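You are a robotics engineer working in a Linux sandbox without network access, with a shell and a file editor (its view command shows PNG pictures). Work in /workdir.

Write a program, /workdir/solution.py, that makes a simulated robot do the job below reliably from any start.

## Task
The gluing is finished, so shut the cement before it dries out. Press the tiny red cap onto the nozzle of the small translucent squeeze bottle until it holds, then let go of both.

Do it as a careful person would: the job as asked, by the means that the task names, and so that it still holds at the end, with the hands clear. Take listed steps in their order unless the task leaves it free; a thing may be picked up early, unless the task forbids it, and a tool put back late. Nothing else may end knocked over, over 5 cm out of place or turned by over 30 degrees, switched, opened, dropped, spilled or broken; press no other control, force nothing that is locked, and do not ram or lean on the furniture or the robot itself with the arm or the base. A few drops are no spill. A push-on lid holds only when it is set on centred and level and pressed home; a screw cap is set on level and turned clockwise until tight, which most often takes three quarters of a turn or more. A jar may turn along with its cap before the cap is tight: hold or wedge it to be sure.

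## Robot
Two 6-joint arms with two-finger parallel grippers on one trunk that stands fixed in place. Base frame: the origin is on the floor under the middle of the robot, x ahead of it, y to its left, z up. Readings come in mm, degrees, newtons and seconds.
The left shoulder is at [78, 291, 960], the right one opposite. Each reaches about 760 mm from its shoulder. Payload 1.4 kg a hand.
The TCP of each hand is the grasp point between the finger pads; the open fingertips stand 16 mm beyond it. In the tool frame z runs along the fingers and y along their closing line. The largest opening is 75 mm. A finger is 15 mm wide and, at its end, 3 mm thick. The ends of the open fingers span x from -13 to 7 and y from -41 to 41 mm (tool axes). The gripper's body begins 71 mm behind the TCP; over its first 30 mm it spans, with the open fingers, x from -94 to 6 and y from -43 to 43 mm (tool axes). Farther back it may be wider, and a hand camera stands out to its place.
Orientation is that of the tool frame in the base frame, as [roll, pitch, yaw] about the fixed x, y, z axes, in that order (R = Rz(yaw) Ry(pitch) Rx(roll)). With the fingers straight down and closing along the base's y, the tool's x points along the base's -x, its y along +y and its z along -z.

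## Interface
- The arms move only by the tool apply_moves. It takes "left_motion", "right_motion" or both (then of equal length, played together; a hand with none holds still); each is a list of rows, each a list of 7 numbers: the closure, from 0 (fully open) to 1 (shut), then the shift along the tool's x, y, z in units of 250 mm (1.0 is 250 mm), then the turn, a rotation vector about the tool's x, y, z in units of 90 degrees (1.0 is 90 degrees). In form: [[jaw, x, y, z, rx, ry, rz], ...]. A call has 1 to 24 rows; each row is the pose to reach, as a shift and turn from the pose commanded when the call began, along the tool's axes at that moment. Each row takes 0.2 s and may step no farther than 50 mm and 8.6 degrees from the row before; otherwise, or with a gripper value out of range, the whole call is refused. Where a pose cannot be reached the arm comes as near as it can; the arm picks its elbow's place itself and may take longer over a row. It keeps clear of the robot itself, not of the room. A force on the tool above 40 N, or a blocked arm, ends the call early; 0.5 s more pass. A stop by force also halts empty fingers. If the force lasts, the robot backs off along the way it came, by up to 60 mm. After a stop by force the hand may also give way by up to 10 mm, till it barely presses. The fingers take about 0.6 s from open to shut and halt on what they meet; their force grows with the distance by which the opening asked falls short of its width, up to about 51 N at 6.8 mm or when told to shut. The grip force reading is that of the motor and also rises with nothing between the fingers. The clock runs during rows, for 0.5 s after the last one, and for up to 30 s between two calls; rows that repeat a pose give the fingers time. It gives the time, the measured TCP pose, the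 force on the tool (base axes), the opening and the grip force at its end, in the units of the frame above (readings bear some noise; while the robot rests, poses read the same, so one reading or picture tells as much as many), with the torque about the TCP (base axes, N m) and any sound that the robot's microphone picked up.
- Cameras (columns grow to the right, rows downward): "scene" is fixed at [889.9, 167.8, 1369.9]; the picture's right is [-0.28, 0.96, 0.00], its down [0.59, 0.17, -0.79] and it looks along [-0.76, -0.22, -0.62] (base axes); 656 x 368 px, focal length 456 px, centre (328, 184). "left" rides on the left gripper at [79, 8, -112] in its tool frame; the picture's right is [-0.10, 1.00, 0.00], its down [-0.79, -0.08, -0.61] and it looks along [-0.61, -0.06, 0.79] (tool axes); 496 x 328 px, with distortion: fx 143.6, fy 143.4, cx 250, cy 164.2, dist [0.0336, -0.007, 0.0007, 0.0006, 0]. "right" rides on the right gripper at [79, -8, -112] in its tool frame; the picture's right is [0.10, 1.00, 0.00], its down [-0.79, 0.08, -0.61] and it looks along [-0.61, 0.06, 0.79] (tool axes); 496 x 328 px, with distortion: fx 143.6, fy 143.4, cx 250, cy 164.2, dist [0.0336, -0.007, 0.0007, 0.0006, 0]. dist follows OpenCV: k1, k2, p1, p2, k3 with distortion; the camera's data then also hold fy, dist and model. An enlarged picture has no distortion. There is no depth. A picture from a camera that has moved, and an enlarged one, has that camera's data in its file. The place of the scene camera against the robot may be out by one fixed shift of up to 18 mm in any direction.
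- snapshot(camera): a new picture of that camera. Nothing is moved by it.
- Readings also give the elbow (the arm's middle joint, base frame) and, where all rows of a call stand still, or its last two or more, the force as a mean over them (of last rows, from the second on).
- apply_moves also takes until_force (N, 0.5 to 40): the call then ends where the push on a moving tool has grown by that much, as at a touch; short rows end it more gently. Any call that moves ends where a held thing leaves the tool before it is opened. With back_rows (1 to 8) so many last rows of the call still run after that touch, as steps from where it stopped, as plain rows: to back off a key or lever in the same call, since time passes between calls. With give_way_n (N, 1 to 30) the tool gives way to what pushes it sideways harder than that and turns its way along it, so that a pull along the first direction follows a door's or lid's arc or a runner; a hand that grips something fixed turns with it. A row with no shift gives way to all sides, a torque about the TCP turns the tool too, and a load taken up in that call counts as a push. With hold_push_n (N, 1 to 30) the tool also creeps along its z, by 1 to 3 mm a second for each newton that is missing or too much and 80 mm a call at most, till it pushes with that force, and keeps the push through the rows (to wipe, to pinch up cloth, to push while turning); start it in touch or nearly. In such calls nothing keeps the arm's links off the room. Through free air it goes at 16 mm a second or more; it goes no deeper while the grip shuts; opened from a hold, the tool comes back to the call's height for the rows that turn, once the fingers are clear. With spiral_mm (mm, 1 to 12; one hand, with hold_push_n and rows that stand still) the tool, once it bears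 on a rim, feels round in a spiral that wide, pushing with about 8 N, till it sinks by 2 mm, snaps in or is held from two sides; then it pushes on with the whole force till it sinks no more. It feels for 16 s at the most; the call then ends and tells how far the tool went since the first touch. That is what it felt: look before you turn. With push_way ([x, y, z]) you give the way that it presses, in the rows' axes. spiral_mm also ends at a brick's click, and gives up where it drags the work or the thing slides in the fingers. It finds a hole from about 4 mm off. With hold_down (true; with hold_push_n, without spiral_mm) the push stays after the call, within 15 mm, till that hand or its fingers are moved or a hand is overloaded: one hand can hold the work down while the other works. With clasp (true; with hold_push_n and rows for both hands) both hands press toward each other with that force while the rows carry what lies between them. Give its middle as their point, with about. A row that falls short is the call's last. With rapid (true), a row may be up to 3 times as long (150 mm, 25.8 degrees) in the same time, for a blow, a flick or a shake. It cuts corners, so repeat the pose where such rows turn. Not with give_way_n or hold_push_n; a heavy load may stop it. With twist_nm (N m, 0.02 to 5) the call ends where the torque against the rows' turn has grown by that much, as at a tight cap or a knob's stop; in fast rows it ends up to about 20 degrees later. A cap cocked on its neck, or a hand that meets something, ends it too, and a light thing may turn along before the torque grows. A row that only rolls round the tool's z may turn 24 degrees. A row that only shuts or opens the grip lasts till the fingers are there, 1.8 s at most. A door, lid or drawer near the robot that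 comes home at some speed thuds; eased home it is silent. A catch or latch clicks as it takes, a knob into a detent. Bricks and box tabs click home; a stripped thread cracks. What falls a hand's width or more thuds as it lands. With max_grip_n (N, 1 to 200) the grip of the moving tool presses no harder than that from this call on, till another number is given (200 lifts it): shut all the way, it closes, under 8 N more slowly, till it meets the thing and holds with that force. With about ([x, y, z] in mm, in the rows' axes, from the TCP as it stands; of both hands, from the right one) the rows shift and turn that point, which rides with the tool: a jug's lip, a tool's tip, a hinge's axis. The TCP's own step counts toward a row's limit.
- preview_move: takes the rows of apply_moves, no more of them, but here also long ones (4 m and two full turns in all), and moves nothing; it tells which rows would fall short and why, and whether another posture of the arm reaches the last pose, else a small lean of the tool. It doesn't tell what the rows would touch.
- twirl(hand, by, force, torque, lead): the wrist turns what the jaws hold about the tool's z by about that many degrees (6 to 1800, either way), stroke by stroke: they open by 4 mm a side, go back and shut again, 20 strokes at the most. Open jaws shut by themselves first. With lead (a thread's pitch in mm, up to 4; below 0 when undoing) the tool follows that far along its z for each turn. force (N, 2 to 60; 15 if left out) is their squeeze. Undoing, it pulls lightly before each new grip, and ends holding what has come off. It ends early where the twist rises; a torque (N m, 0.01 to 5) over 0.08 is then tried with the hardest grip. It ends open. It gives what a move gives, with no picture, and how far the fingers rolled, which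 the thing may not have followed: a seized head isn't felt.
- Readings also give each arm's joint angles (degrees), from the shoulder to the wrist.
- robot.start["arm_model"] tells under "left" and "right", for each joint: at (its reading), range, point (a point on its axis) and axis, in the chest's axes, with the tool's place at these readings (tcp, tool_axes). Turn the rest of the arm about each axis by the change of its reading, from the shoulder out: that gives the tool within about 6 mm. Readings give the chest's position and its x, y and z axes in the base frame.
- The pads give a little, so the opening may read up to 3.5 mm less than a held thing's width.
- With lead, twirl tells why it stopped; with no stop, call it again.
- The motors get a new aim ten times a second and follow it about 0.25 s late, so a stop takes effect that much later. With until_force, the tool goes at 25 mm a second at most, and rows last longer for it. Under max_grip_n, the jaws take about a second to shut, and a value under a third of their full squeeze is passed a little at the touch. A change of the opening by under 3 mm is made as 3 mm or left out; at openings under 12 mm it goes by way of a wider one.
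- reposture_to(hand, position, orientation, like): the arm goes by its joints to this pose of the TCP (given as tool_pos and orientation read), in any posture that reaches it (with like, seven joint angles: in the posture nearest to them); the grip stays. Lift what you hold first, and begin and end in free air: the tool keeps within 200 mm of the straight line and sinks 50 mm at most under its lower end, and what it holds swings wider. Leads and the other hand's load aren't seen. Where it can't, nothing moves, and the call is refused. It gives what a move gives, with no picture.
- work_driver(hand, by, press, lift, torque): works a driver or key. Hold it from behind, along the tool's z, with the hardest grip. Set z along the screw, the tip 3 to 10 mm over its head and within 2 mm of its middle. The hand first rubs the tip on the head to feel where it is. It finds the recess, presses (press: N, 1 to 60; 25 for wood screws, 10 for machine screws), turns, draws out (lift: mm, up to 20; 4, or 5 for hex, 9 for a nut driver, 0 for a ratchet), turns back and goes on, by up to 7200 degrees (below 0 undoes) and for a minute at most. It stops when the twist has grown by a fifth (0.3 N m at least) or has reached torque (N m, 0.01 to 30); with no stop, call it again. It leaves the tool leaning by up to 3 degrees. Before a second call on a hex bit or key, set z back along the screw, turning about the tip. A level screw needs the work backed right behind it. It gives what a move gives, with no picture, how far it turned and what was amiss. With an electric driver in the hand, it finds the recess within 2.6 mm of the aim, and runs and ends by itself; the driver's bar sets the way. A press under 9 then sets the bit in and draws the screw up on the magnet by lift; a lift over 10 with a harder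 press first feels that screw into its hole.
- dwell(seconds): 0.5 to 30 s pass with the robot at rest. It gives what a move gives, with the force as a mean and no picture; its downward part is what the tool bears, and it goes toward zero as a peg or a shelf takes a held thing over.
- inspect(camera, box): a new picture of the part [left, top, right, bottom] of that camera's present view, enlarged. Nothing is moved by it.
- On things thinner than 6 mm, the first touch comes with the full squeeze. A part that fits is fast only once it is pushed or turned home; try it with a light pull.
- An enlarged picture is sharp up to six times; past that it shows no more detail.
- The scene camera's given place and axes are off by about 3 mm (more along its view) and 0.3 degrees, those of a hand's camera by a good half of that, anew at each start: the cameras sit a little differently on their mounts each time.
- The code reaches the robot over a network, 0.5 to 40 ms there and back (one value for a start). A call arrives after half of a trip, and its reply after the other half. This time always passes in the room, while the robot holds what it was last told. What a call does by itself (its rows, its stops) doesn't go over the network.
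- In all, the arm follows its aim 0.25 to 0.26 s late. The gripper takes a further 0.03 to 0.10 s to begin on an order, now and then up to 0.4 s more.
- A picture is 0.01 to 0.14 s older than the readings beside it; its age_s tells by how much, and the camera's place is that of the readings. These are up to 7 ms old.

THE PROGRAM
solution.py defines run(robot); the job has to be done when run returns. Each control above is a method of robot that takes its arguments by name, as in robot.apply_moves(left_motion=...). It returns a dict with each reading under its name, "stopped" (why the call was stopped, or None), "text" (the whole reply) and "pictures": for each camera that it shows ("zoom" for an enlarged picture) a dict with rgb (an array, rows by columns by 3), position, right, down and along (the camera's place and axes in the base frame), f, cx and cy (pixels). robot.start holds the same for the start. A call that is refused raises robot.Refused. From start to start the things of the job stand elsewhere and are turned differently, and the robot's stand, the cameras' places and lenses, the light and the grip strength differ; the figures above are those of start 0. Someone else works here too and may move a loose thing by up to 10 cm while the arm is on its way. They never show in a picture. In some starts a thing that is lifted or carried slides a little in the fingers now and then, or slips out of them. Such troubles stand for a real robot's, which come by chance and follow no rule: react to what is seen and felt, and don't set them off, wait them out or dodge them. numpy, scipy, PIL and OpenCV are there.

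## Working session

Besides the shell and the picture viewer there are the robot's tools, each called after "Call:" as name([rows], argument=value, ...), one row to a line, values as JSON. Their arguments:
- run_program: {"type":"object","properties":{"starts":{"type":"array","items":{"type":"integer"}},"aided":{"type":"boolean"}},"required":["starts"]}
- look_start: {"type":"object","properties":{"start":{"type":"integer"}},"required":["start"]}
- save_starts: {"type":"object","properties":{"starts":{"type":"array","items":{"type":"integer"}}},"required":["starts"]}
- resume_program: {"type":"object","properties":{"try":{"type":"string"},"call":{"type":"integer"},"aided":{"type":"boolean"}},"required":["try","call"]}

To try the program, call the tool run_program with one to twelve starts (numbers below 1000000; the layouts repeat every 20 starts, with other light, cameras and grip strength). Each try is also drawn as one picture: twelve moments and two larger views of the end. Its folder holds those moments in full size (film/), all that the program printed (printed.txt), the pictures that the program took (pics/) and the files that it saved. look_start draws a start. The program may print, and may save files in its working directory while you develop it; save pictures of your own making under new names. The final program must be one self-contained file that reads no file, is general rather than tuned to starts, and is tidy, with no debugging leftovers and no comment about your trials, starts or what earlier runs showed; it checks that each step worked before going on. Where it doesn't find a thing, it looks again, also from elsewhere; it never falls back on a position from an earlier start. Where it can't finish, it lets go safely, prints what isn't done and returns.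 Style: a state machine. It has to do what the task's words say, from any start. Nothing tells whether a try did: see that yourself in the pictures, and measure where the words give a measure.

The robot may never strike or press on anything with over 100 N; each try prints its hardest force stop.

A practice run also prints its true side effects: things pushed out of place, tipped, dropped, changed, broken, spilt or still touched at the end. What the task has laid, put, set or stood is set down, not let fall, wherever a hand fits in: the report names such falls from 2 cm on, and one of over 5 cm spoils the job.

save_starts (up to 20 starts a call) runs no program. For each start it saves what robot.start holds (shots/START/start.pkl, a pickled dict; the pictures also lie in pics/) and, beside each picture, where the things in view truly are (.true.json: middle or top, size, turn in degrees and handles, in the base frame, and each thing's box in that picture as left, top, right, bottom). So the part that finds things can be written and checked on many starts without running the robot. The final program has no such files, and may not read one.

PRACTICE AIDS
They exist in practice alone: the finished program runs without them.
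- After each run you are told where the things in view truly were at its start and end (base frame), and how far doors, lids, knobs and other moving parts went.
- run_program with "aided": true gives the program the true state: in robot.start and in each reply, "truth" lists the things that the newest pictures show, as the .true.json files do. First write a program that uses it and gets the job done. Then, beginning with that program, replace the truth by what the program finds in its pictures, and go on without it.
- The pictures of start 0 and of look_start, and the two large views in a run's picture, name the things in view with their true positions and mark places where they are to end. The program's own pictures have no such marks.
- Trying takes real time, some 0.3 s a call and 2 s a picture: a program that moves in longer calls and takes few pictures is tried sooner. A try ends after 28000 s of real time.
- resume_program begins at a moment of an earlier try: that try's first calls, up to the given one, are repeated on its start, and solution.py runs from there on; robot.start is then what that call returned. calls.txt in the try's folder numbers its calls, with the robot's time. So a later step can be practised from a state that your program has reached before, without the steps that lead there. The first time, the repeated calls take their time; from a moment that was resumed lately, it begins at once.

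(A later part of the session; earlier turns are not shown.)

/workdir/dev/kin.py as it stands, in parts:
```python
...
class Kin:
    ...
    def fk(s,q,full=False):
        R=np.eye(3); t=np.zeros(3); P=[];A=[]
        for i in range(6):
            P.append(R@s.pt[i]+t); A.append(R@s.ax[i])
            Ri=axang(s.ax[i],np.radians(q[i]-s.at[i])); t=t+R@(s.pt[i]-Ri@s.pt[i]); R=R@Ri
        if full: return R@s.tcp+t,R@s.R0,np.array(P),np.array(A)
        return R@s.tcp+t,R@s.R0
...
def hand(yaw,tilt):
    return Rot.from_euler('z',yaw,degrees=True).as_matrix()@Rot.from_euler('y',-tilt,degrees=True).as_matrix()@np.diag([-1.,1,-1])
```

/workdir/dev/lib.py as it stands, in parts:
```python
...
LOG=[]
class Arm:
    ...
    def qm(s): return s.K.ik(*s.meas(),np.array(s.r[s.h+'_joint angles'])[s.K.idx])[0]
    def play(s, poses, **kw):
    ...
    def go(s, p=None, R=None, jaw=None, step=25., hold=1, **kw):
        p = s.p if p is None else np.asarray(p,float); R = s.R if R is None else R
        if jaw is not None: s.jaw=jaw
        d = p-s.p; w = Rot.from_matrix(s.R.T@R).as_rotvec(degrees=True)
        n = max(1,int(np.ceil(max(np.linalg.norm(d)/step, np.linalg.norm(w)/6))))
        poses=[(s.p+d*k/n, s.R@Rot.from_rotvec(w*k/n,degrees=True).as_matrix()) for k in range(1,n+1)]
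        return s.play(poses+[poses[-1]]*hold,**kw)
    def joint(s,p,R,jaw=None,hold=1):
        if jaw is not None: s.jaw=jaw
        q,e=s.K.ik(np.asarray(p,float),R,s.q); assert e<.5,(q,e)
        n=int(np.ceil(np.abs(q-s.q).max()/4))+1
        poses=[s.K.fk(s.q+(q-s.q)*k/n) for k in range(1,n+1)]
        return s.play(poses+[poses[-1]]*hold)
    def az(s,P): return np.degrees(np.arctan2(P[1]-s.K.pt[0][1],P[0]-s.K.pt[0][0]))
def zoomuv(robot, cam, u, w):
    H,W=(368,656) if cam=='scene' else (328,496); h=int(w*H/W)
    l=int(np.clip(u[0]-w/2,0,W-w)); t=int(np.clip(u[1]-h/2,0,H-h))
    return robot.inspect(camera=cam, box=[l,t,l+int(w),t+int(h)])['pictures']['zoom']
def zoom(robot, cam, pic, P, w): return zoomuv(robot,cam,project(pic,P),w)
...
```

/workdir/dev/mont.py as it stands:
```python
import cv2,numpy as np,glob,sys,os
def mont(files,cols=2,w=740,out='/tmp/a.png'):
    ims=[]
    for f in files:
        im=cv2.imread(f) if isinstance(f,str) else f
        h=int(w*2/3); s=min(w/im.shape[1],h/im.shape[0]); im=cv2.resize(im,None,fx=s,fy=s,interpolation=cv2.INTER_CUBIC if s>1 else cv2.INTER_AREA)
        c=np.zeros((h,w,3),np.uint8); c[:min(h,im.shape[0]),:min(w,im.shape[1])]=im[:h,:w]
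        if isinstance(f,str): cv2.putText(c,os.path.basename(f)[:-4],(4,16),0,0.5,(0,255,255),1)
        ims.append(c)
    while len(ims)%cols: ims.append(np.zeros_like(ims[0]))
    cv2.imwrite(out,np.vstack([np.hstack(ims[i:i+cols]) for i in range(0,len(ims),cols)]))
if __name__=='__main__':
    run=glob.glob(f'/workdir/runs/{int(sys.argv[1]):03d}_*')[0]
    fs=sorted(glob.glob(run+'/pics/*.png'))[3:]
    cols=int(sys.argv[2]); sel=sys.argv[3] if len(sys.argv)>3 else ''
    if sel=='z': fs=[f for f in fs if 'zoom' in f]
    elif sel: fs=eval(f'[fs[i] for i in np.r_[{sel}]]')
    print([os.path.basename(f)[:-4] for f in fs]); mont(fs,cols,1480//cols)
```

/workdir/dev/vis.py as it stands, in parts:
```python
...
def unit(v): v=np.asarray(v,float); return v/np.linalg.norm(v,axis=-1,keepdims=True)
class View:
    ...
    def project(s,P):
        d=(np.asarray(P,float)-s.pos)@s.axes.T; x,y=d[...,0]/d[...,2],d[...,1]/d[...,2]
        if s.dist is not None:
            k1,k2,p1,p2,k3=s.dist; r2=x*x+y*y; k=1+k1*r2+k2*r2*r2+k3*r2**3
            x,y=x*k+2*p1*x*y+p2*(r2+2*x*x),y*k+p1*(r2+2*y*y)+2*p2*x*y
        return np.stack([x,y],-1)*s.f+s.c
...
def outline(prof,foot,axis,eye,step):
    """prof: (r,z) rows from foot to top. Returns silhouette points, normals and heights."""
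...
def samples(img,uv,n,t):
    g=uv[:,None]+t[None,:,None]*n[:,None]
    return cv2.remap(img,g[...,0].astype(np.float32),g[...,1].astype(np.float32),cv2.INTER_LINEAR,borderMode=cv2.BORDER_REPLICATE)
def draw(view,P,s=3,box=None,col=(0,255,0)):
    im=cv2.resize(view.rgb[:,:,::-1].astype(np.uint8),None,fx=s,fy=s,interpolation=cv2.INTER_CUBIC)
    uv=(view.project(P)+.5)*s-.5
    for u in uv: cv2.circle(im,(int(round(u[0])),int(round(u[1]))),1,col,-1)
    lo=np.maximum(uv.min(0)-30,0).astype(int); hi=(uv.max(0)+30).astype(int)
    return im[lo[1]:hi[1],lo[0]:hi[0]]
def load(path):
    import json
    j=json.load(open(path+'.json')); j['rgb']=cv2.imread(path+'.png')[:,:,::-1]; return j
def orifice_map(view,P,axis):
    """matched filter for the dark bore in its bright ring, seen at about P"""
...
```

```bash
cd /workdir; cat > /tmp/f3.py <<'EOF'
import sys,glob,json,pickle; sys.path.insert(0,'dev')
from vis import *; from mont import mont
from scipy.optimize import least_squares
from scipy.spatial import cKDTree
np.set_printoptions(precision=2, suppress=True, linewidth=200)
Z=np.array([0,0,1.]); items=pickle.load(open('/tmp/items.pkl','rb'))
sel=[(s,f,o) for s,f,o in items if ('002_' in f and s in(1,3,6,11,13,16,18,19)) or (s in (1,6) and '002' not in f) or (s in(18,16) and '006_z' in f)]
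H=82.6
def prof(x): return np.array([[0,0],[x[0],0],[x[1],x[2]],[x[1],x[3]],[x[4],x[5]],[x[6],x[7]],[8.5,x[8]],[x[9],x[8]+.01],[x[9],x[10]],[x[11],x[10]+.01],[x[12],x[13]],[x[14],H],[0,H]])
x=np.array([19.5,21,1.5,43,19,50,14,56,59.5,9.3,67,8,3.2,73.5,2.55])
V=[View(load(f[:-4])) for s,f,o in sel]; Q=[np.r_[o,0,0] for s,f,o in sel]
def pose(q): a=unit([q[3],q[4],1]); return q[:3]-a*H,a
for it,w in enumerate([10,8,6,4,4,3,3,2,2]):
    obs=[]
    for v,q in zip(V,Q):
        P,N,z=outline(prof(x),*pose(q),v.pos,.6); uv=v.project(P); n=unit((N@v.axes.T)[:,:2])
        k=(uv>8).all(1)&(uv<np.array(v.rgb.shape[1::-1])-8).all(1); uv,n,z=uv[k],n[k],z[k]
        t=np.arange(-w-4,w+4.01,.5); S=np.log(samples(v.rgb,uv,n,t)+10); S=gaussian_filter1d(S,1.5,axis=0)
        g=gaussian_filter1d(S,1.6,axis=1,order=1)
        sc=np.where((z<x[8])[:,None],np.maximum(-(g[...,2]-g[...,0]),0)*4,np.abs(g.mean(-1)))[:,8:-8]
        j=sc.argmax(1); k=sc.max(1)>.008
        obs.append((uv+n*t[8:-8][j][:,None])[k])
    def res1(x,q,v,E,scene):
        P,N,z=outline(prof(x),*pose(q),v.pos,.3); uv=v.project(P); n=unit((N@v.axes.T)[:,:2])
        _,j=cKDTree(uv).query(E); return np.r_[((E-uv[j])*n[j]).sum(1),q[3:]*(3000 if scene else 50)]
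    for i,v in enumerate(V):
        Q[i]=least_squares(lambda q:res1(x,q,v,obs[i],v.f[0]>2000),Q[i],loss='cauchy',diff_step=None,x_scale=[1,1,1,.01,.01],max_nfev=8).x
    if it>0:
        r=least_squares(lambda y:np.concatenate([res1(y,Q[i],v,obs[i],0) for i,v in enumerate(V)]+[(y-x)*.5]),x,loss='cauchy',max_nfev=4); x=r.x
print(prof(x).tolist().__repr__()[:0],prof(x).T)
for (s,f,o),q,v in zip(sel,Q,V):
    T=[t for t in json.load(open(f'shots/{s}/pics/000_scene.true.json'))['things'] if 'squeeze' in t['name']][0]; P=np.r_[T['centre'][:2],833]
    print(s,f[-12:-4],q[:3]-P,np.degrees(q[3:]),'range ratio %.3f'%(np.linalg.norm(q[:3]-v.pos)/np.linalg.norm(P-v.pos)))
mont([draw(v,outline(prof(x),*pose(q),v.pos,1)[0]) for v,q in list(zip(V,Q))[:6]],3,490)
EOF
time python3 /tmp/f3.py
```

```text
 [[ 0.   19.5  20.86 20.86 18.09 14.18  8.5   9.49  9.49  8.34  3.48  2.41  0.  ]
 [ 0.    0.    1.14 44.53 52.25 56.06 59.5  59.51 66.04 66.05 72.44 82.6  82.6 ]]
1 002_zoom [ -3.36 -14.25   2.7 ] [0.01 0.35] range ratio 1.004
1 007_zoom [2.03 3.59 2.35] [-3.32 -1.1 ] range ratio 1.014
1 008_zoom [3.04 4.52 1.91] [-2.4  -0.19] range ratio 1.024
3 002_zoom [-2.89 10.08 -2.76] [ 0.   -0.36] range ratio 1.009
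6 002_zoom [ 0.58 14.77  2.46] [ 0.   -0.24] range ratio 1.002
6 007_zoom [-2.91  4.49  4.93] [-3.51 -1.74] range ratio 0.989
6 008_zoom [-2.26  5.12  4.6 ] [-2.82 -1.18] range ratio 0.995
11 002_zoom [-4.38 -5.79 -0.09] [0.01 0.01] range ratio 1.006
13 002_zoom [-3.49 -5.61  5.65] [0. 0.] range ratio 0.996
16 002_zoom [ 4.92 -7.66  3.87] [0.01 0.3 ] range ratio 0.992
16 006_zoom [-2.8   7.18  9.78] [-5.23 -3.04] range ratio 0.980
18 002_zoom [-1.14  0.4   0.06] [ 0. -0.] range ratio 1.001
18 006_zoom [-3.68  2.86 10.74] [-2.19 -3.77] range ratio 0.971
19 002_zoom [ 4.69  3.22 -4.05] [ 0.   -0.16] range ratio 1.000
real	0m45.600s
user	0m42.132s
sys	0m5.734s
```

View /tmp/a.png

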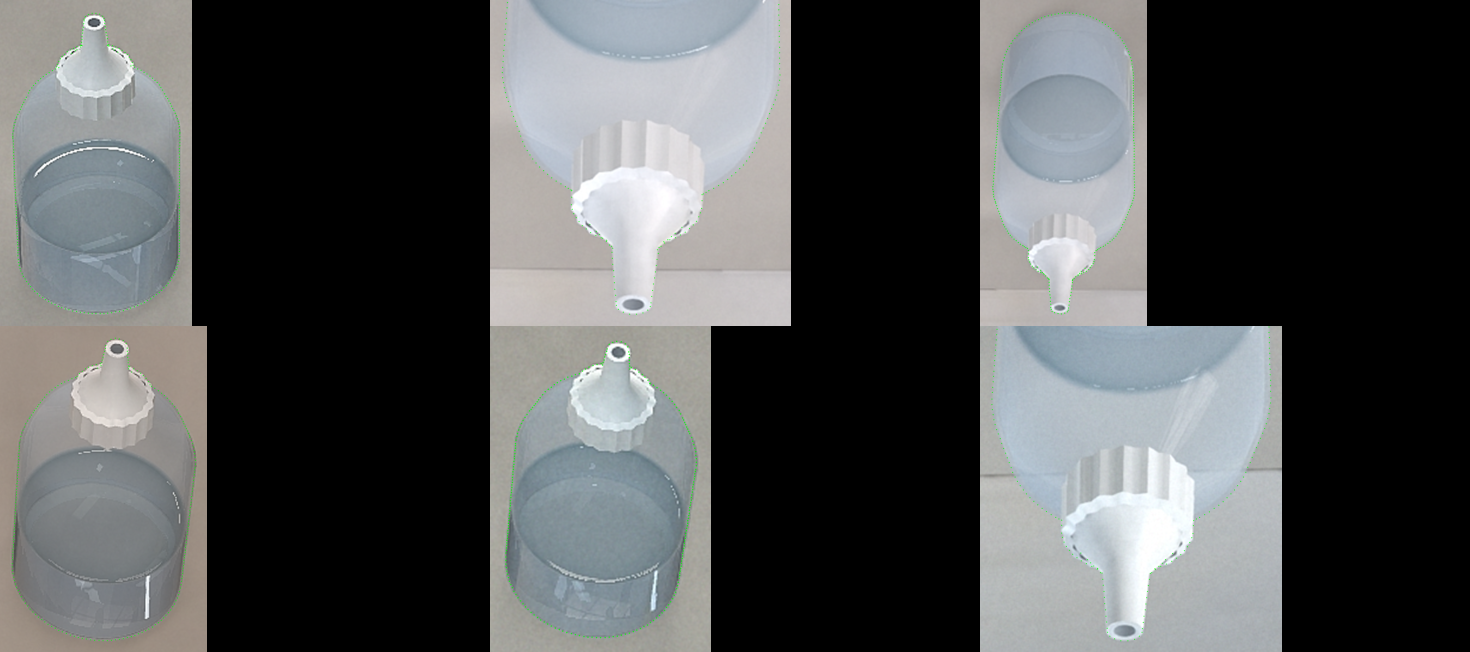

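```bash
cd /workdir
cat > /tmp/p.py <<'EOF'
import sys; sys.path.insert(0,'dev')
from kin import *
np.set_printoptions(precision=3, suppress=True, linewidth=200)
S=pickle.load(open('shots/0/start.pkl','rb')); K=Kin(S,'right')
L=pickle.load(open('runs/004_start0/log.pkl','rb'))
tau=[];dq=[]
for l in L:
    p,R,P,A=K.fk(l['qm'],True); J=np.vstack([np.cross(A,(p-P)/1000).T,A.T])
    tau.append(J.T@np.r_[l['r']['right_contact_force'],l['r']['right_wrist_torque']]); dq.append(l['qm']-l['q'])
tau=np.array(tau); dq=np.radians(dq)
for j in range(6):
    c=np.polyfit(dq[:,j],tau[:,j],1); print(j+1,c,np.std(tau[:,j]-np.polyval(c,dq[:,j])),tau[:,j].min(),tau[:,j].max())
EOF
python3 /tmp/p.py
```

```text
1 [63.784  0.144] 0.2581790096007413 -0.5851606830476572 0.8080299927588761
2 [-8.803  0.139] 0.692850111477075 -1.175738716663331 1.6444237943559106
3 [103.969   0.   ] 0.8684958889501142 -2.905070224045154 3.5020716246777956
4 [-59.231   0.278] 0.796245864667236 -2.3139232504388 2.5862509279733743
5 [-17.505   0.008] 0.07925357881845176 -0.20945459391006832 0.18827129432099607
6 [9.087 0.009] 0.03260812374350182 -0.061522710434936075 0.13807396642022085
```

```bash
cd /workdir; cat >> /tmp/p.py <<'EOF'
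W=np.array([np.r_[l['r']['right_contact_force'],l['r']['right_wrist_torque']] for l in L])[1:-1]
X=np.c_[dq[1:-1],np.ones(len(W))]
B=np.linalg.lstsq(X,W,rcond=None)[0]; print(B.T); print('res',(W-X@B).std(0),W.std(0))
p,R,P,A=K.fk(L[10]['qm'],True); J=np.vstack([np.cross(A,(p-P)/1000).T,A.T]); print(np.linalg.inv(J.T)); print(np.linalg.inv(J.T)*[80,80,80,10,10,10])
EOF
python3 /tmp/p.py
```

```text
1 [63.784  0.144] 0.2581790096007413 -0.5851606830476572 0.8080299927588761
2 [-8.803  0.139] 0.692850111477075 -1.175738716663331 1.6444237943559106
3 [103.969   0.   ] 0.8684958889501142 -2.905070224045154 3.5020716246777956
4 [-59.231   0.278] 0.796245864667236 -2.3139232504388 2.5862509279733743
5 [-17.505   0.008] 0.07925357881845176 -0.20945459391006832 0.18827129432099607
6 [9.087 0.009] 0.03260812374350182 -0.061522710434936075 0.13807396642022085
[[ 834.114  250.99  -299.7    -82.483  166.14  -832.05     3.717]
 [ 573.222  110.278 -163.133  -59.759  160.171 -471.298    2.43 ]
 [  32.279  -92.055  -82.585  -14.856   93.02   -96.266    0.383]
 [ -11.821   -0.383    0.423   -1.695    1.456    9.102   -0.053]
 [   5.973    0.162   -1.692    3.554    8.122  -11.272    0.045]
 [   2.754   -0.601   -0.688    0.334    5.279  -12.248   -0.002]]
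res [2.207 1.131 0.587 0.023 0.026 0.025] [3.869 1.88  0.963 0.029 0.043 0.035]
[[-0.85   3.994 -7.5    3.505 -0.494 -0.692]
 [ 1.747  1.945 -3.651  1.708  1.014  1.422]
 [-0.    -1.402 -1.523  2.926  0.    -0.   ]
 [-0.281 -0.366  0.877 -0.948 -0.895  0.293]
 [-0.137  0.753 -1.801  1.948 -0.436  0.143]
 [-0.118 -0.     0.001 -0.001 -0.649 -0.91 ]]
[[ -68.012  319.548 -599.975   35.048   -4.937   -6.921]
 [ 139.735  155.569 -292.118   17.08    10.143   14.22 ]
 [  -0.    -112.194 -121.869   29.258    0.      -0.   ]
 [ -22.488  -29.306   70.121   -9.476   -8.953    2.933]
 [ -10.946   60.219 -144.097   19.477   -4.357    1.427]
 [  -9.441   -0.018    0.046   -0.011   -6.492   -9.102]]
```

```bash
cd /workdir; cat > dev/e5.py <<'EOF'
def run(robot):
    S=robot.start
    A=Arm(robot,'right'); A.quiet=True
    P=np.array([520,-75,750.]); Rg=hand(A.az(P),36)
    A.joint(P+[0,0,120],Rg,jaw=0.97)
    A.go(P+[0,0,30])
    for k in range(22):
        r=A.go(A.p-[0,0,3],hold=2)
        print(A.p[2].round(),r['right_tool_pos'],r['right_orientation'][1],r['right_contact_force'],r['right_wrist_torque'],(A.qm()-A.q)[:5])
        if k%4==0: zoomuv(robot,'right',(250,150),120)
        if r['right_contact_force'][2]>24 or np.linalg.norm(r['right_contact_force'])>32 or r['stopped']: break
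    A.go(P+[0,0,40])
    pickle.dump(LOG,open('log.pkl','wb'))
EOF
cat dev/kin.py dev/lib.py dev/e5.py > solution.py
```

```text
(no output)
```

Call:
run_program(starts=[0])

```text
start 0: the program ran to its end; ended at 30 s after 28 calls; force stops 0; side effects: none; picture: runs/007_start0/film.png
truly, at the start (base frame, mm): squeeze bottle of plastic cement middle [337.0, 43.0, 791.0], turned 175.0 degrees; square yellow-rimmed tray middle [469.0, 346.0, 760.0], turned -42.0 degrees; red cap of the cement bottle middle [573.0, -49.0, 756.0], turned -45.0 degrees
truly, at the end (base frame, mm): squeeze bottle of plastic cement middle [337.0, 43.0, 791.0], turned 175.0 degrees; red cap of the cement bottle middle [573.0, -49.0, 756.0], turned -45.0 degrees; cone peg middle [697.0, 19.0, 752.0], turned -25.0 degrees; cone peg middle [716.0, -29.0, 752.0], turned 115.0 degrees; cone peg middle [706.0, 30.0, 752.0], turned 55.0 degrees; small moulding middle [644.0, 150.0, 752.0], turned -45.0 degrees; small moulding middle [666.0, 147.0, 752.0], turned 5.0 degrees; clear cement dish middle [762.0, 66.0, 753.0], turned -45.0 degrees; black-headed moulding middle [844.0, -85.0, 754.0], turned 105.0 degrees; black-headed moulding middle [859.0, -65.0, 754.0], turned -155.0 degrees; square yellow-rimmed tray middle [469.0, 346.0, 760.0], turned -42.0 degrees; black-headed moulding middle [880.0, -53.0, 754.0], turned 85.0 degrees; black-headed moulding middle [894.0, -18.0, 754.0], turned 105.0 degrees; black-headed moulding middle [900.0, -35.0, 754.0], turned 35.0 degrees; black-headed moulding middle [906.0, -6.0, 754.0], turned 155.0 degrees
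777.0 [522.2, -72.3, 783.6] 36.4 [-0.5, 0.9, 1.5] [-0.03, 0.06, -0.11] [ 0.2  -0.47 -0.76  0.83  0.24]
774.0 [521.8, -72.7, 781.2] 36.4 [0.1, -0.3, 2.2] [-0.02, 0.07, -0.01] [ 0.18 -0.65 -0.58  0.84  0.22]
771.0 [521.0, -72.7, 776.7] 36.2 [-0.8, 0.7, 2.4] [-0.03, 0.09, -0.03] [ 0.26 -0.51 -0.55  0.85  0.37]
768.0 [521.8, -72.4, 775.1] 36.4 [0.1, 0.7, 1.7] [0.0, 0.07, -0.02] [ 0.25 -0.64 -0.59  0.83  0.36]
765.0 [521.7, -72.6, 772.1] 36.4 [0.4, 0.5, 2.5] [-0.01, 0.04, -0.01] [ 0.23 -0.68 -0.52  0.79  0.35]
762.0 [521.9, -72.6, 771.3] 36.5 [-0.1, -0.9, 3.7] [-0.08, 0.11, -0.05] [ 0.22 -0.99 -0.48  0.98  0.35]
759.0 [522.0, -72.7, 771.1] 36.5 [-1.8, 0.4, 4.6] [-0.06, 0.15, -0.05] [ 0.17 -1.38 -0.55  1.42  0.22]
756.0 [521.9, -72.5, 770.9] 36.5 [-1.5, 0.2, 6.4] [-0.06, 0.08, -0.08] [ 0.19 -1.77 -0.59  1.86  0.23]
753.0 [522.0, -72.5, 770.6] 36.5 [-2.9, -1.0, 7.5] [-0.06, 0.06, -0.06] [ 0.15 -2.14 -0.65  2.29  0.11]
750.0 [521.9, -72.5, 770.3] 36.5 [-5.1, -1.4, 9.7] [-0.09, 0.16, -0.07] [ 0.16 -2.55 -0.64  2.69  0.11]
747.0 [521.8, -72.3, 770.1] 36.5 [-4.9, -2.7, 10.2] [-0.08, 0.17, -0.06] [ 0.19 -2.95 -0.66  3.11  0.13]
744.0 [521.8, -72.4, 770.0] 36.5 [-7.2, -3.3, 11.9] [-0.08, 0.17, -0.09] [ 0.17 -3.38 -0.65  3.54  0.12]
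741.0 [521.7, -72.1, 769.8] 36.5 [-5.6, -3.0, 14.7] [-0.12, 0.24, -0.03] [ 0.21 -3.79 -0.67  3.96  0.15]
738.0 [521.8, -72.3, 769.6] 36.5 [-8.7, -3.8, 15.0] [-0.13, 0.19, -0.02] [ 0.19 -4.21 -0.67  4.38  0.13]
735.0 [521.8, -72.4, 769.5] 36.5 [-10.6, -4.8, 16.9] [-0.14, 0.14, -0.03] [ 0.17 -4.65 -0.64  4.79  0.12]
732.0 [521.9, -72.6, 769.2] 36.5 [-11.9, -6.1, 19.6] [-0.1, 0.18, -0.06] [ 0.15 -5.06 -0.62  5.18  0.11]
729.0 [521.9, -72.6, 769.0] 36.5 [-13.1, -5.8, 19.7] [-0.1, 0.14, -0.07] [ 0.12 -5.49 -0.59  5.58  0.05]
726.0 [521.9, -72.6, 768.8] 36.5 [-13.9, -6.8, 21.9] [-0.1, 0.16, -0.1] [ 0.12 -5.92 -0.55  5.98  0.05]
723.0 [521.9, -72.6, 768.6] 36.5 [-13.4, -5.4, 21.9] [-0.13, 0.24, -0.08] [ 0.12 -6.36 -0.51  6.37  0.05]
720.0 [521.9, -72.6, 768.3] 36.5 [-15.0, -8.3, 24.3] [-0.06, 0.13, -0.09] [ 0.12 -6.79 -0.45  6.74  0.05]
```

```bash
cd /workdir
python3 - <<'EOF'
import sys,glob; sys.path.insert(0,'dev')
from mont import *
fs=sorted(glob.glob('runs/007_start0/pics/*zoom.png')); ims=[cv2.imread(f) for f in fs]
g=[cv2.cvtColor(i,cv2.COLOR_BGR2GRAY).astype(np.float32) for i in ims]
mont([fs[1],fs[2],fs[-1]],3,490)
for b in [(20,150,150,260),(340,150,480,260)]:
  t=g[2][b[1]:b[3],b[0]:b[2]]
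  print([tuple(np.array(cv2.minMaxLoc(cv2.matchTemplate(x,t,cv2.TM_CCOEFF_NORMED))[3])-b[:2]) for x in g])
EOF
cat runs/007_start0/pics/*zoom.json | head -c 200
```

```text
[(np.int64(-11), np.int64(-26)), (np.int64(2), np.int64(-1)), (np.int64(0), np.int64(0)), (np.int64(-1), np.int64(0)), (np.int64(0), np.int64(0))]
[(np.int64(-29), np.int64(-29)), (np.int64(-7), np.int64(0)), (np.int64(0), np.int64(0)), (np.int64(-1), np.int64(0)), (np.int64(-6), np.int64(0))]
{"position": [409.2, -135.2, 827.3], "right": [-0.5034, 0.8621, -0.0567], "down": [0.2124, 0.1871, 0.9591], "along": [0.8375, 0.4708, -0.2773], "f": 591.1, "cx": 248.2, "cy": 222.3, "age_s": 0.106}{"p
```

View /tmp/a.png

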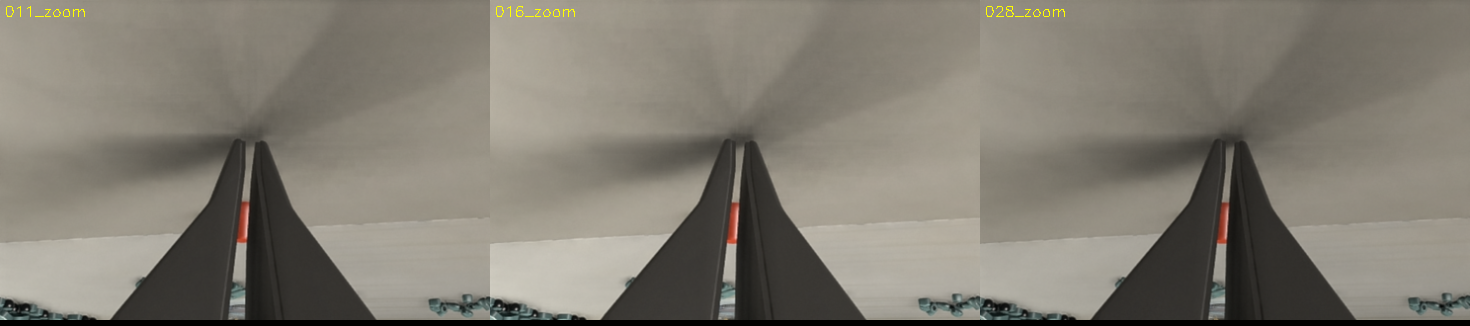

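```bash
cd /workdir; cat > dev/e6.py <<'EOF'
def run(robot):
    S=robot.start
    bot=np.array([409,-22,791.])
    B=Arm(robot,'left'); B.quiet=True; B.joint([260,300,1000],hand(0,0))
    A=Arm(robot,'right'); A.quiet=True
    Rg=hand(A.az(bot),36)
    A.joint(bot+[0,0,150],Rg,jaw=.7)
    A.go(bot+[0,0,70])
    q=A.qm(); A.play([A.K.fk(q)]*2)
    def shot():
        z=robot.inspect(camera='right',box=[220,100,280,140])['pictures']['zoom']; LOG[-1]['z']=z
    shot()
    for j,st,n in ((4,.1,6),(3,.15,8),(0,.06,7),(1,.15,8)):
        for d in [1]*n+[-1]*(2*n)+[1]*(n//2):
            q=q.copy(); q[j]+=d*st*(-1 if j==1 else 1)
            A.play([A.K.fk(q)]); LOG[-1]['j']=j; shot()
    pickle.dump(LOG,open('log.pkl','wb'))
EOF
cat dev/kin.py dev/lib.py dev/e6.py > solution.py
```

```text
(no output)
```

Call:
run_program(starts=[1], aided=true)

```text
start 1: the program ran to its end; ended at 84 s after 207 calls; force stops 0; side effects: none; picture: runs/008_start1/film.png
truly, at the start (base frame, mm): squeeze bottle of plastic cement middle [409.0, -22.0, 791.0], turned 127.0 degrees; red cap of the cement bottle middle [573.0, -49.0, 756.0], turned -45.0 degrees; square yellow-rimmed tray middle [469.0, 346.0, 760.0], turned -42.0 degrees
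truly, at the end (base frame, mm): squeeze bottle of plastic cement middle [409.0, -22.0, 791.0], turned 127.0 degrees; red cap of the cement bottle middle [573.0, -49.0, 756.0], turned -45.0 degrees; square yellow-rimmed tray middle [469.0, 346.0, 760.0], turned -42.0 degrees; clear cement dish middle [762.0, 66.0, 753.0], turned -45.0 degrees
```

```bash
cd /workdir; cat > /tmp/p.py <<'EOF'
import sys; sys.path.insert(0,'dev')
from kin import *; from vis import *
np.set_printoptions(precision=2, suppress=True, linewidth=200)
L=[l for l in pickle.load(open('runs/008_start1/log.pkl','rb')) if 'z' in l]
S=pickle.load(open('shots/1/start.pkl','rb')); pic=S['pictures']['right']
def rpy(o): return Rot.from_euler('xyz', o, degrees=True).as_matrix()
R0=rpy(S['right_orientation']); mp=R0.T@(pic['position']-S['right_tool_pos']); ma=np.array([pic['right'],pic['down'],pic['along']])@R0
out=[]
for l in L:
    R=rpy(l['r']['right_orientation']); p=np.array(l['r']['right_tool_pos'])
    v=View(l['z'],p+R@mp,ma@R.T); P=np.array([409,-22,833.])
    m,mm=orifice_map(v,P,np.array([0,0,1.])); y,x=np.unravel_index(m.argmax(),m.shape)
    w=np.maximum(mm[y-6:y+7,x-6:x+7]-.7*mm[y,x],0); g=np.mgrid[-6:7,-6:7]; u=np.array([x+(w*g[1]).sum()/w.sum(),y+(w*g[0]).sum()/w.sum()])
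    out.append((u*140/v.f[0],v.project(P)*140/v.f[0]))
for j in (4,3,0,1):
    I=[i for i,l in enumerate(L) if l.get('j')==j]; i0=I[0]-1; ax=0 if j in(0,4) else 1
    f=lambda a:' '.join(f'{x:5.2f}' for x in a)
    print('joint',j+1)
    print(' cmd ',f([L[i]['q'][j]-L[i0]['q'][j] for i in I]))
    print(' meas',f([L[i]['qm'][j]-L[i0]['qm'][j] for i in I]))
    print(' read',f([out[i][1][ax]-out[i0][1][ax] for i in I]))
    print(' seen',f([out[i][0][ax]-out[i0][0][ax] for i in I]))
    print(' cross',f([out[i][0][1-ax]-out[i0][0][1-ax] for i in I]))
EOF
python3 /tmp/p.py
```

```text
joint 5
 cmd   0.10  0.20  0.30  0.40  0.50  0.60  0.50  0.40  0.30  0.20  0.10  0.00 -0.10 -0.20 -0.30 -0.40 -0.50 -0.60 -0.50 -0.40 -0.30
 meas  0.01  0.01  0.01  0.00  0.31  0.32  0.32  0.32  0.34  0.32  0.32  0.11  0.18  0.18 -0.30 -0.29 -0.27 -0.27 -0.27 -0.28 -0.26
 read -0.07 -0.07 -0.07 -0.00  0.07  0.65  0.65  0.65 -0.28 -0.01 -0.01 -0.41 -0.57 -0.57 -1.78 -1.83 -2.04 -2.04 -2.04 -1.98 -1.43
 seen  0.00  0.01  0.00  0.02  0.78  0.79  0.79  0.79  0.78  0.77  0.76  0.36  0.34  0.33 -0.79 -0.81 -0.81 -0.83 -0.84 -0.85 -0.86
 cross  0.01  0.03  0.05  0.04  0.45  0.44  0.43  0.43  0.44  0.43  0.43  0.19  0.21  0.24  0.11  0.13  0.12  0.16  0.19  0.22  0.27
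joint 4
 cmd   0.15  0.30  0.45  0.60  0.75  0.90  1.05  1.20  1.05  0.90  0.75  0.60  0.45  0.30  0.15  0.00 -0.15 -0.30 -0.45 -0.60 -0.75 -0.90 -1.05 -1.20 -1.05 -0.90 -0.75 -0.60
 meas  0.14  0.02  0.40  0.40  0.37  0.40  0.39  1.63  1.58  1.15  1.15  1.13  1.15  0.40  0.38  0.38 -0.20 -0.23 -0.23 -0.24 -0.75 -0.77 -0.77 -0.77 -0.76 -0.76 -0.74 -0.75
 read  0.91  0.72  1.46  1.50  2.38  2.26  2.30  5.06  5.19  3.11  3.11  3.14  3.07  1.48  1.53  1.57 -0.83 -0.70 -0.70 -0.64 -2.56 -2.48 -2.47 -2.47 -2.50 -2.51 -2.61 -2.56
 seen  0.61  0.63  1.42  1.40  1.84  1.86  1.88  4.79  4.75  2.99  3.00  3.00  2.98  1.33  1.34  1.37 -0.65 -0.65 -0.65 -0.67 -2.48 -2.47 -2.50 -2.53 -2.57 -2.57 -2.56 -2.54
 cross -0.07 -0.08 -0.18 -0.18 -0.23 -0.25 -0.25 -0.69 -0.72 -0.49 -0.50 -0.49 -0.51 -0.24 -0.24 -0.25  0.02  0.01  0.00  0.01  0.25  0.24  0.23  0.23  0.23  0.22  0.21  0.20
joint 1
 cmd   0.06  0.12  0.18  0.24  0.30  0.36  0.42  0.36  0.30  0.24  0.18  0.12  0.06  0.00 -0.06 -0.12 -0.18 -0.24 -0.30 -0.36 -0.42 -0.36 -0.30 -0.24
 meas  0.00  0.06  0.09  0.10  0.11  0.18  0.25  0.25  0.18  0.18  0.17  0.08  0.07  0.07 -0.01 -0.03 -0.03 -0.11 -0.15 -0.26 -0.21 -0.22 -0.16 -0.16
 read -0.00 -0.48 -0.69 -0.95 -1.02 -1.55 -2.03 -2.03 -1.61 -1.61 -1.42 -0.75 -0.68 -0.68 -0.20  0.08  0.08  0.56  0.96  1.65  1.63  1.70  1.35  1.35
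 seen -0.01 -0.03 -0.05 -0.16 -0.19 -0.99 -1.37 -1.43 -1.45 -1.46 -1.47 -1.48 -1.47 -1.46 -1.45 -1.44 -1.41 -1.02 -0.53  0.11  0.13  0.16  0.17  0.18
 cross  0.03  0.05  0.06  0.06  0.06  0.04  0.01  0.09  0.09  0.11  0.15  0.17  0.18  0.19  0.21  0.22  0.24  0.29  0.34  0.41  0.40  0.40  0.40  0.40
joint 2
 cmd  -0.15 -0.30 -0.45 -0.60 -0.75 -0.90 -1.05 -1.20 -1.05 -0.90 -0.75 -0.60 -0.45 -0.30 -0.15 -0.00  0.15  0.30  0.45  0.60  0.75  0.90  1.05  1.20  1.05  0.90  0.75  0.60
 meas  0.01  0.02 -0.03 -0.01 -0.02 -0.12 -0.20 -0.31 -0.47 -0.46 -0.47 -0.40 -0.41 -0.37 -0.36 -0.40 -0.34 -0.35 -0.23  0.16  0.24  0.25  0.28  0.45  0.53  0.52  0.51  0.47
 read -0.04  0.10  0.34  0.30  0.30 -0.36 -0.89 -1.89 -3.14 -3.15 -3.55 -1.49 -1.58 -1.74 -1.86 -2.31 -1.95 -1.90 -0.95  2.86  4.00  3.91  3.80  3.83  4.10  4.15  4.11  4.45
 seen -0.03  0.19  0.89  0.56  0.67 -0.05 -0.61 -1.53 -2.69 -2.68 -3.04 -1.40 -1.41 -1.74 -1.96 -2.23 -2.14 -2.11 -1.33  1.71  3.42  3.30  3.22  3.26  3.47  3.64  3.67  4.24
 cross  0.00 -0.02 -0.11 -0.07 -0.06 -0.03  0.00  0.07  0.15  0.16  0.22  0.02  0.03  0.08  0.14  0.18  0.03  0.05  0.05 -0.15 -0.27 -0.24 -0.16 -0.10 -0.10 -0.12 -0.12 -0.18
```

```bash
cd /workdir; cat > dev/e7.py <<'EOF'
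def run(robot):
    S=robot.start
    T={t['name']:np.array(t['centre']) for t in S['truth']}
    bot=T['squeeze bottle of plastic cement']
    B=Arm(robot,'left'); B.quiet=True; B.joint([260,300,1000],hand(0,0))
    A=Arm(robot,'right'); A.quiet=True
    Rg=hand(A.az(bot),36)
    A.joint(bot+[0,0,150],Rg,jaw=.7)
    A.go(bot+[0,0,75])
    q0=A.qm(); A.play([A.K.fk(q0)]*2)
    def shot(tag):
        z=robot.inspect(camera='right',box=[215,90,285,137])['pictures']['zoom']; LOG[-1]['z']=z; LOG[-1]['tag']=tag
    rng=np.random.default_rng(0)
    for tag,back,prof in (('wrist',[0,0,0,-2.5,1.5,0],[1,1,.6,.3,.1,0,0]),('wristfast',[0,0,0,-2.5,1.5,0],[1,1,0,0,0]),('all',[.8,-2.5,2.5,-3,1.5,1.5],[.5,1,1,.7,.4,.15,0,0])):
        for k in range(10):
            q=q0+np.array([0,0,0,rng.uniform(-.3,.3),rng.uniform(-.3,.3),0])
            A.play([A.K.fk(q+np.array(back)*a) for a in prof]); shot(tag)
    pickle.dump(LOG,open('log.pkl','wb'))
EOF
cat dev/kin.py dev/lib.py dev/e7.py > solution.py
cat > /tmp/p7.py <<'EOF'
import sys,glob; sys.path.insert(0,'dev')
from kin import *; from vis import *
np.set_printoptions(precision=2, suppress=True, linewidth=200)
def rpy(o): return Rot.from_euler('xyz', o, degrees=True).as_matrix()
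for d in glob.glob(f'runs/{int(sys.argv[1]):03d}_*'):
  s=int(d.split('start')[1])%20
  L=[l for l in pickle.load(open(d+'/log.pkl','rb')) if 'z' in l]
  S=pickle.load(open(f'shots/{s}/start.pkl','rb')); pic=S['pictures']['right']; K=Kin(S,'right')
  R0=rpy(S['right_orientation']); mp=R0.T@(pic['position']-S['right_tool_pos']); ma=np.array([pic['right'],pic['down'],pic['along']])@R0
  P=np.r_[[t for t in __import__('json').load(open(f'shots/{s}/pics/000_scene.true.json'))['things'] if 'squeeze' in t['name']][0]['centre'][:2],833]
  for l in L:
    R=rpy(l['r']['right_orientation']); p=np.array(l['r']['right_tool_pos'])
    v=View(l['z'],p+R@mp,ma@R.T)
    m,mm=orifice_map(v,P,np.array([0,0,1.])); y,x=np.unravel_index(m.argmax(),m.shape)
    w=np.maximum(mm[y-6:y+7,x-6:x+7]-.7*mm[y,x],0); g=np.mgrid[-6:7,-6:7]; u=np.array([x+(w*g[1]).sum()/w.sum(),y+(w*g[0]).sum()/w.sum()])
    vc=View(l['z'],l['p']+l['R']@mp,ma@l['R'].T)
    l['e']=(u-vc.project(P))*140/v.f[0]
  for tag in dict.fromkeys(l['tag'] for l in L):
    M=[l for l in L if l['tag']==tag]; e=np.array([l['e'] for l in M]); e-=np.median(e,0); dq=np.array([l['qm']-l['q'] for l in M]); dp=np.array([l['r']['right_tool_pos']-l['p'] for l in M])
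    print(s,tag,'seen-cmd lateral',e[:,0],'\n    vert',e[:,1],'\n    dq mean',dq.mean(0),'sd',dq[1:].std(0),'dp sd',dp[1:].std(0))
EOF
```

```text
(no output)
```

Call:
run_program(starts=[1,19], aided=true)

```text
start 1: the program ran to its end; ended at 65 s after 64 calls; force stops 0; side effects: none; picture: runs/009_start1/film.png
truly, at the start (base frame, mm): squeeze bottle of plastic cement middle [409.0, -22.0, 791.0], turned 127.0 degrees; red cap of the cement bottle middle [573.0, -49.0, 756.0], turned -45.0 degrees; square yellow-rimmed tray middle [469.0, 346.0, 760.0], turned -42.0 degrees
truly, at the end (base frame, mm): squeeze bottle of plastic cement middle [409.0, -22.0, 791.0], turned 127.0 degrees; red cap of the cement bottle middle [573.0, -49.0, 756.0], turned -45.0 degrees; square yellow-rimmed tray middle [469.0, 346.0, 760.0], turned -42.0 degrees; clear cement dish middle [762.0, 66.0, 753.0], turned -45.0 degrees

start 19: the program ran to its end; ended at 67 s after 64 calls; force stops 0; side effects: none; picture: runs/009_start19/film.png
truly, at the start (base frame, mm): squeeze bottle of plastic cement middle [435.0, -76.0, 791.0], turned -91.0 degrees; square yellow-rimmed tray middle [469.0, 275.0, 760.0], turned -42.0 degrees
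truly, at the end (base frame, mm): squeeze bottle of plastic cement middle [435.0, -76.0, 791.0], turned -91.0 degrees; red cap of the cement bottle middle [573.0, -120.0, 756.0], turned -45.0 degrees; square yellow-rimmed tray middle [469.0, 275.0, 760.0], turned -42.0 degrees; clear cement dish middle [762.0, -5.0, 753.0], turned -45.0 degrees; sponge middle [339.0, 622.0, 769.0]; mobile phone middle [612.0, 429.0, 754.0], turned 23.0 degrees
```

```bash
cd /workdir; python3 /tmp/p7.py 9
```

```text
1 wrist seen-cmd lateral [ 0.64  0.04  0.76  0.45 -0.44 -0.09 -1.   -0.04 -0.12  0.43] 
    vert [-1.95 -0.48 -0.54  0.32 -0.61  0.9   1.3   1.07 -0.32  0.46] 
    dq mean [ 0.01 -0.06  0.22 -0.51  0.32  0.03] sd [0.03 0.02 0.05 0.21 0.14 0.09] dp sd [0.67 0.53 0.38]
1 wristfast seen-cmd lateral [-0.08  0.08  0.08 -0.42  1.01  0.23  0.9  -0.08 -0.4  -0.2 ] 
    vert [ 2.05  1.07  0.02 -0.49  0.12  0.35 -1.46 -1.08 -1.65 -0.02] 
    dq mean [ 0.   -0.09  0.16 -0.34  0.31  0.02] sd [0.05 0.02 0.1  0.19 0.13 0.05] dp sd [0.68 0.58 0.54]
1 all seen-cmd lateral [ 0.45  0.12 -0.19  0.73 -0.15  0.34 -0.3   0.1  -0.1  -0.18] 
    vert [ 0.54  0.08 -0.48 -0.08  0.14  0.89 -0.21 -0.41  0.1  -0.13] 
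    dq mean [ 0.23 -0.63  0.61 -0.46  0.38  0.33] sd [0.05 0.08 0.13 0.16 0.12 0.1 ] dp sd [0.34 0.36 0.25]
19 wrist seen-cmd lateral [-0.15 -0.43  0.37 -0.01  0.01  0.14  0.76 -0.24 -1.08  0.33] 
    vert [-0.22 -0.44  1.01  0.86  0.73  0.02 -1.08 -0.1   0.32 -0.02] 
    dq mean [-0.07 -0.05  0.08 -0.37  0.26 -0.07] sd [0.04 0.02 0.07 0.18 0.16 0.06] dp sd [0.44 0.38 0.3 ]
19 wristfast seen-cmd lateral [ 0.04 -0.1  -0.21 -1.7   0.46 -0.04 -0.68  0.06  0.26  0.2 ] 
    vert [ 0.14  0.57 -0.27 -0.06 -0.67  1.09 -0.62  0.15  0.06 -2.01] 
    dq mean [-0.01 -0.03 -0.05 -0.23  0.32  0.07] sd [0.06 0.02 0.07 0.18 0.16 0.04] dp sd [0.7  0.45 0.44]
19 all seen-cmd lateral [-0.02 -0.28 -0.29 -0.02  0.26 -0.33  0.33  0.49  0.22  0.02] 
    vert [-0.1   0.19  0.2   0.1  -0.37 -0.39  0.37 -0.4  -0.22  0.33] 
    dq mean [ 0.23 -0.6   0.47 -0.3   0.3   0.37] sd [0.06 0.15 0.2  0.2  0.16 0.11] dp sd [0.34 0.18 0.48]
```

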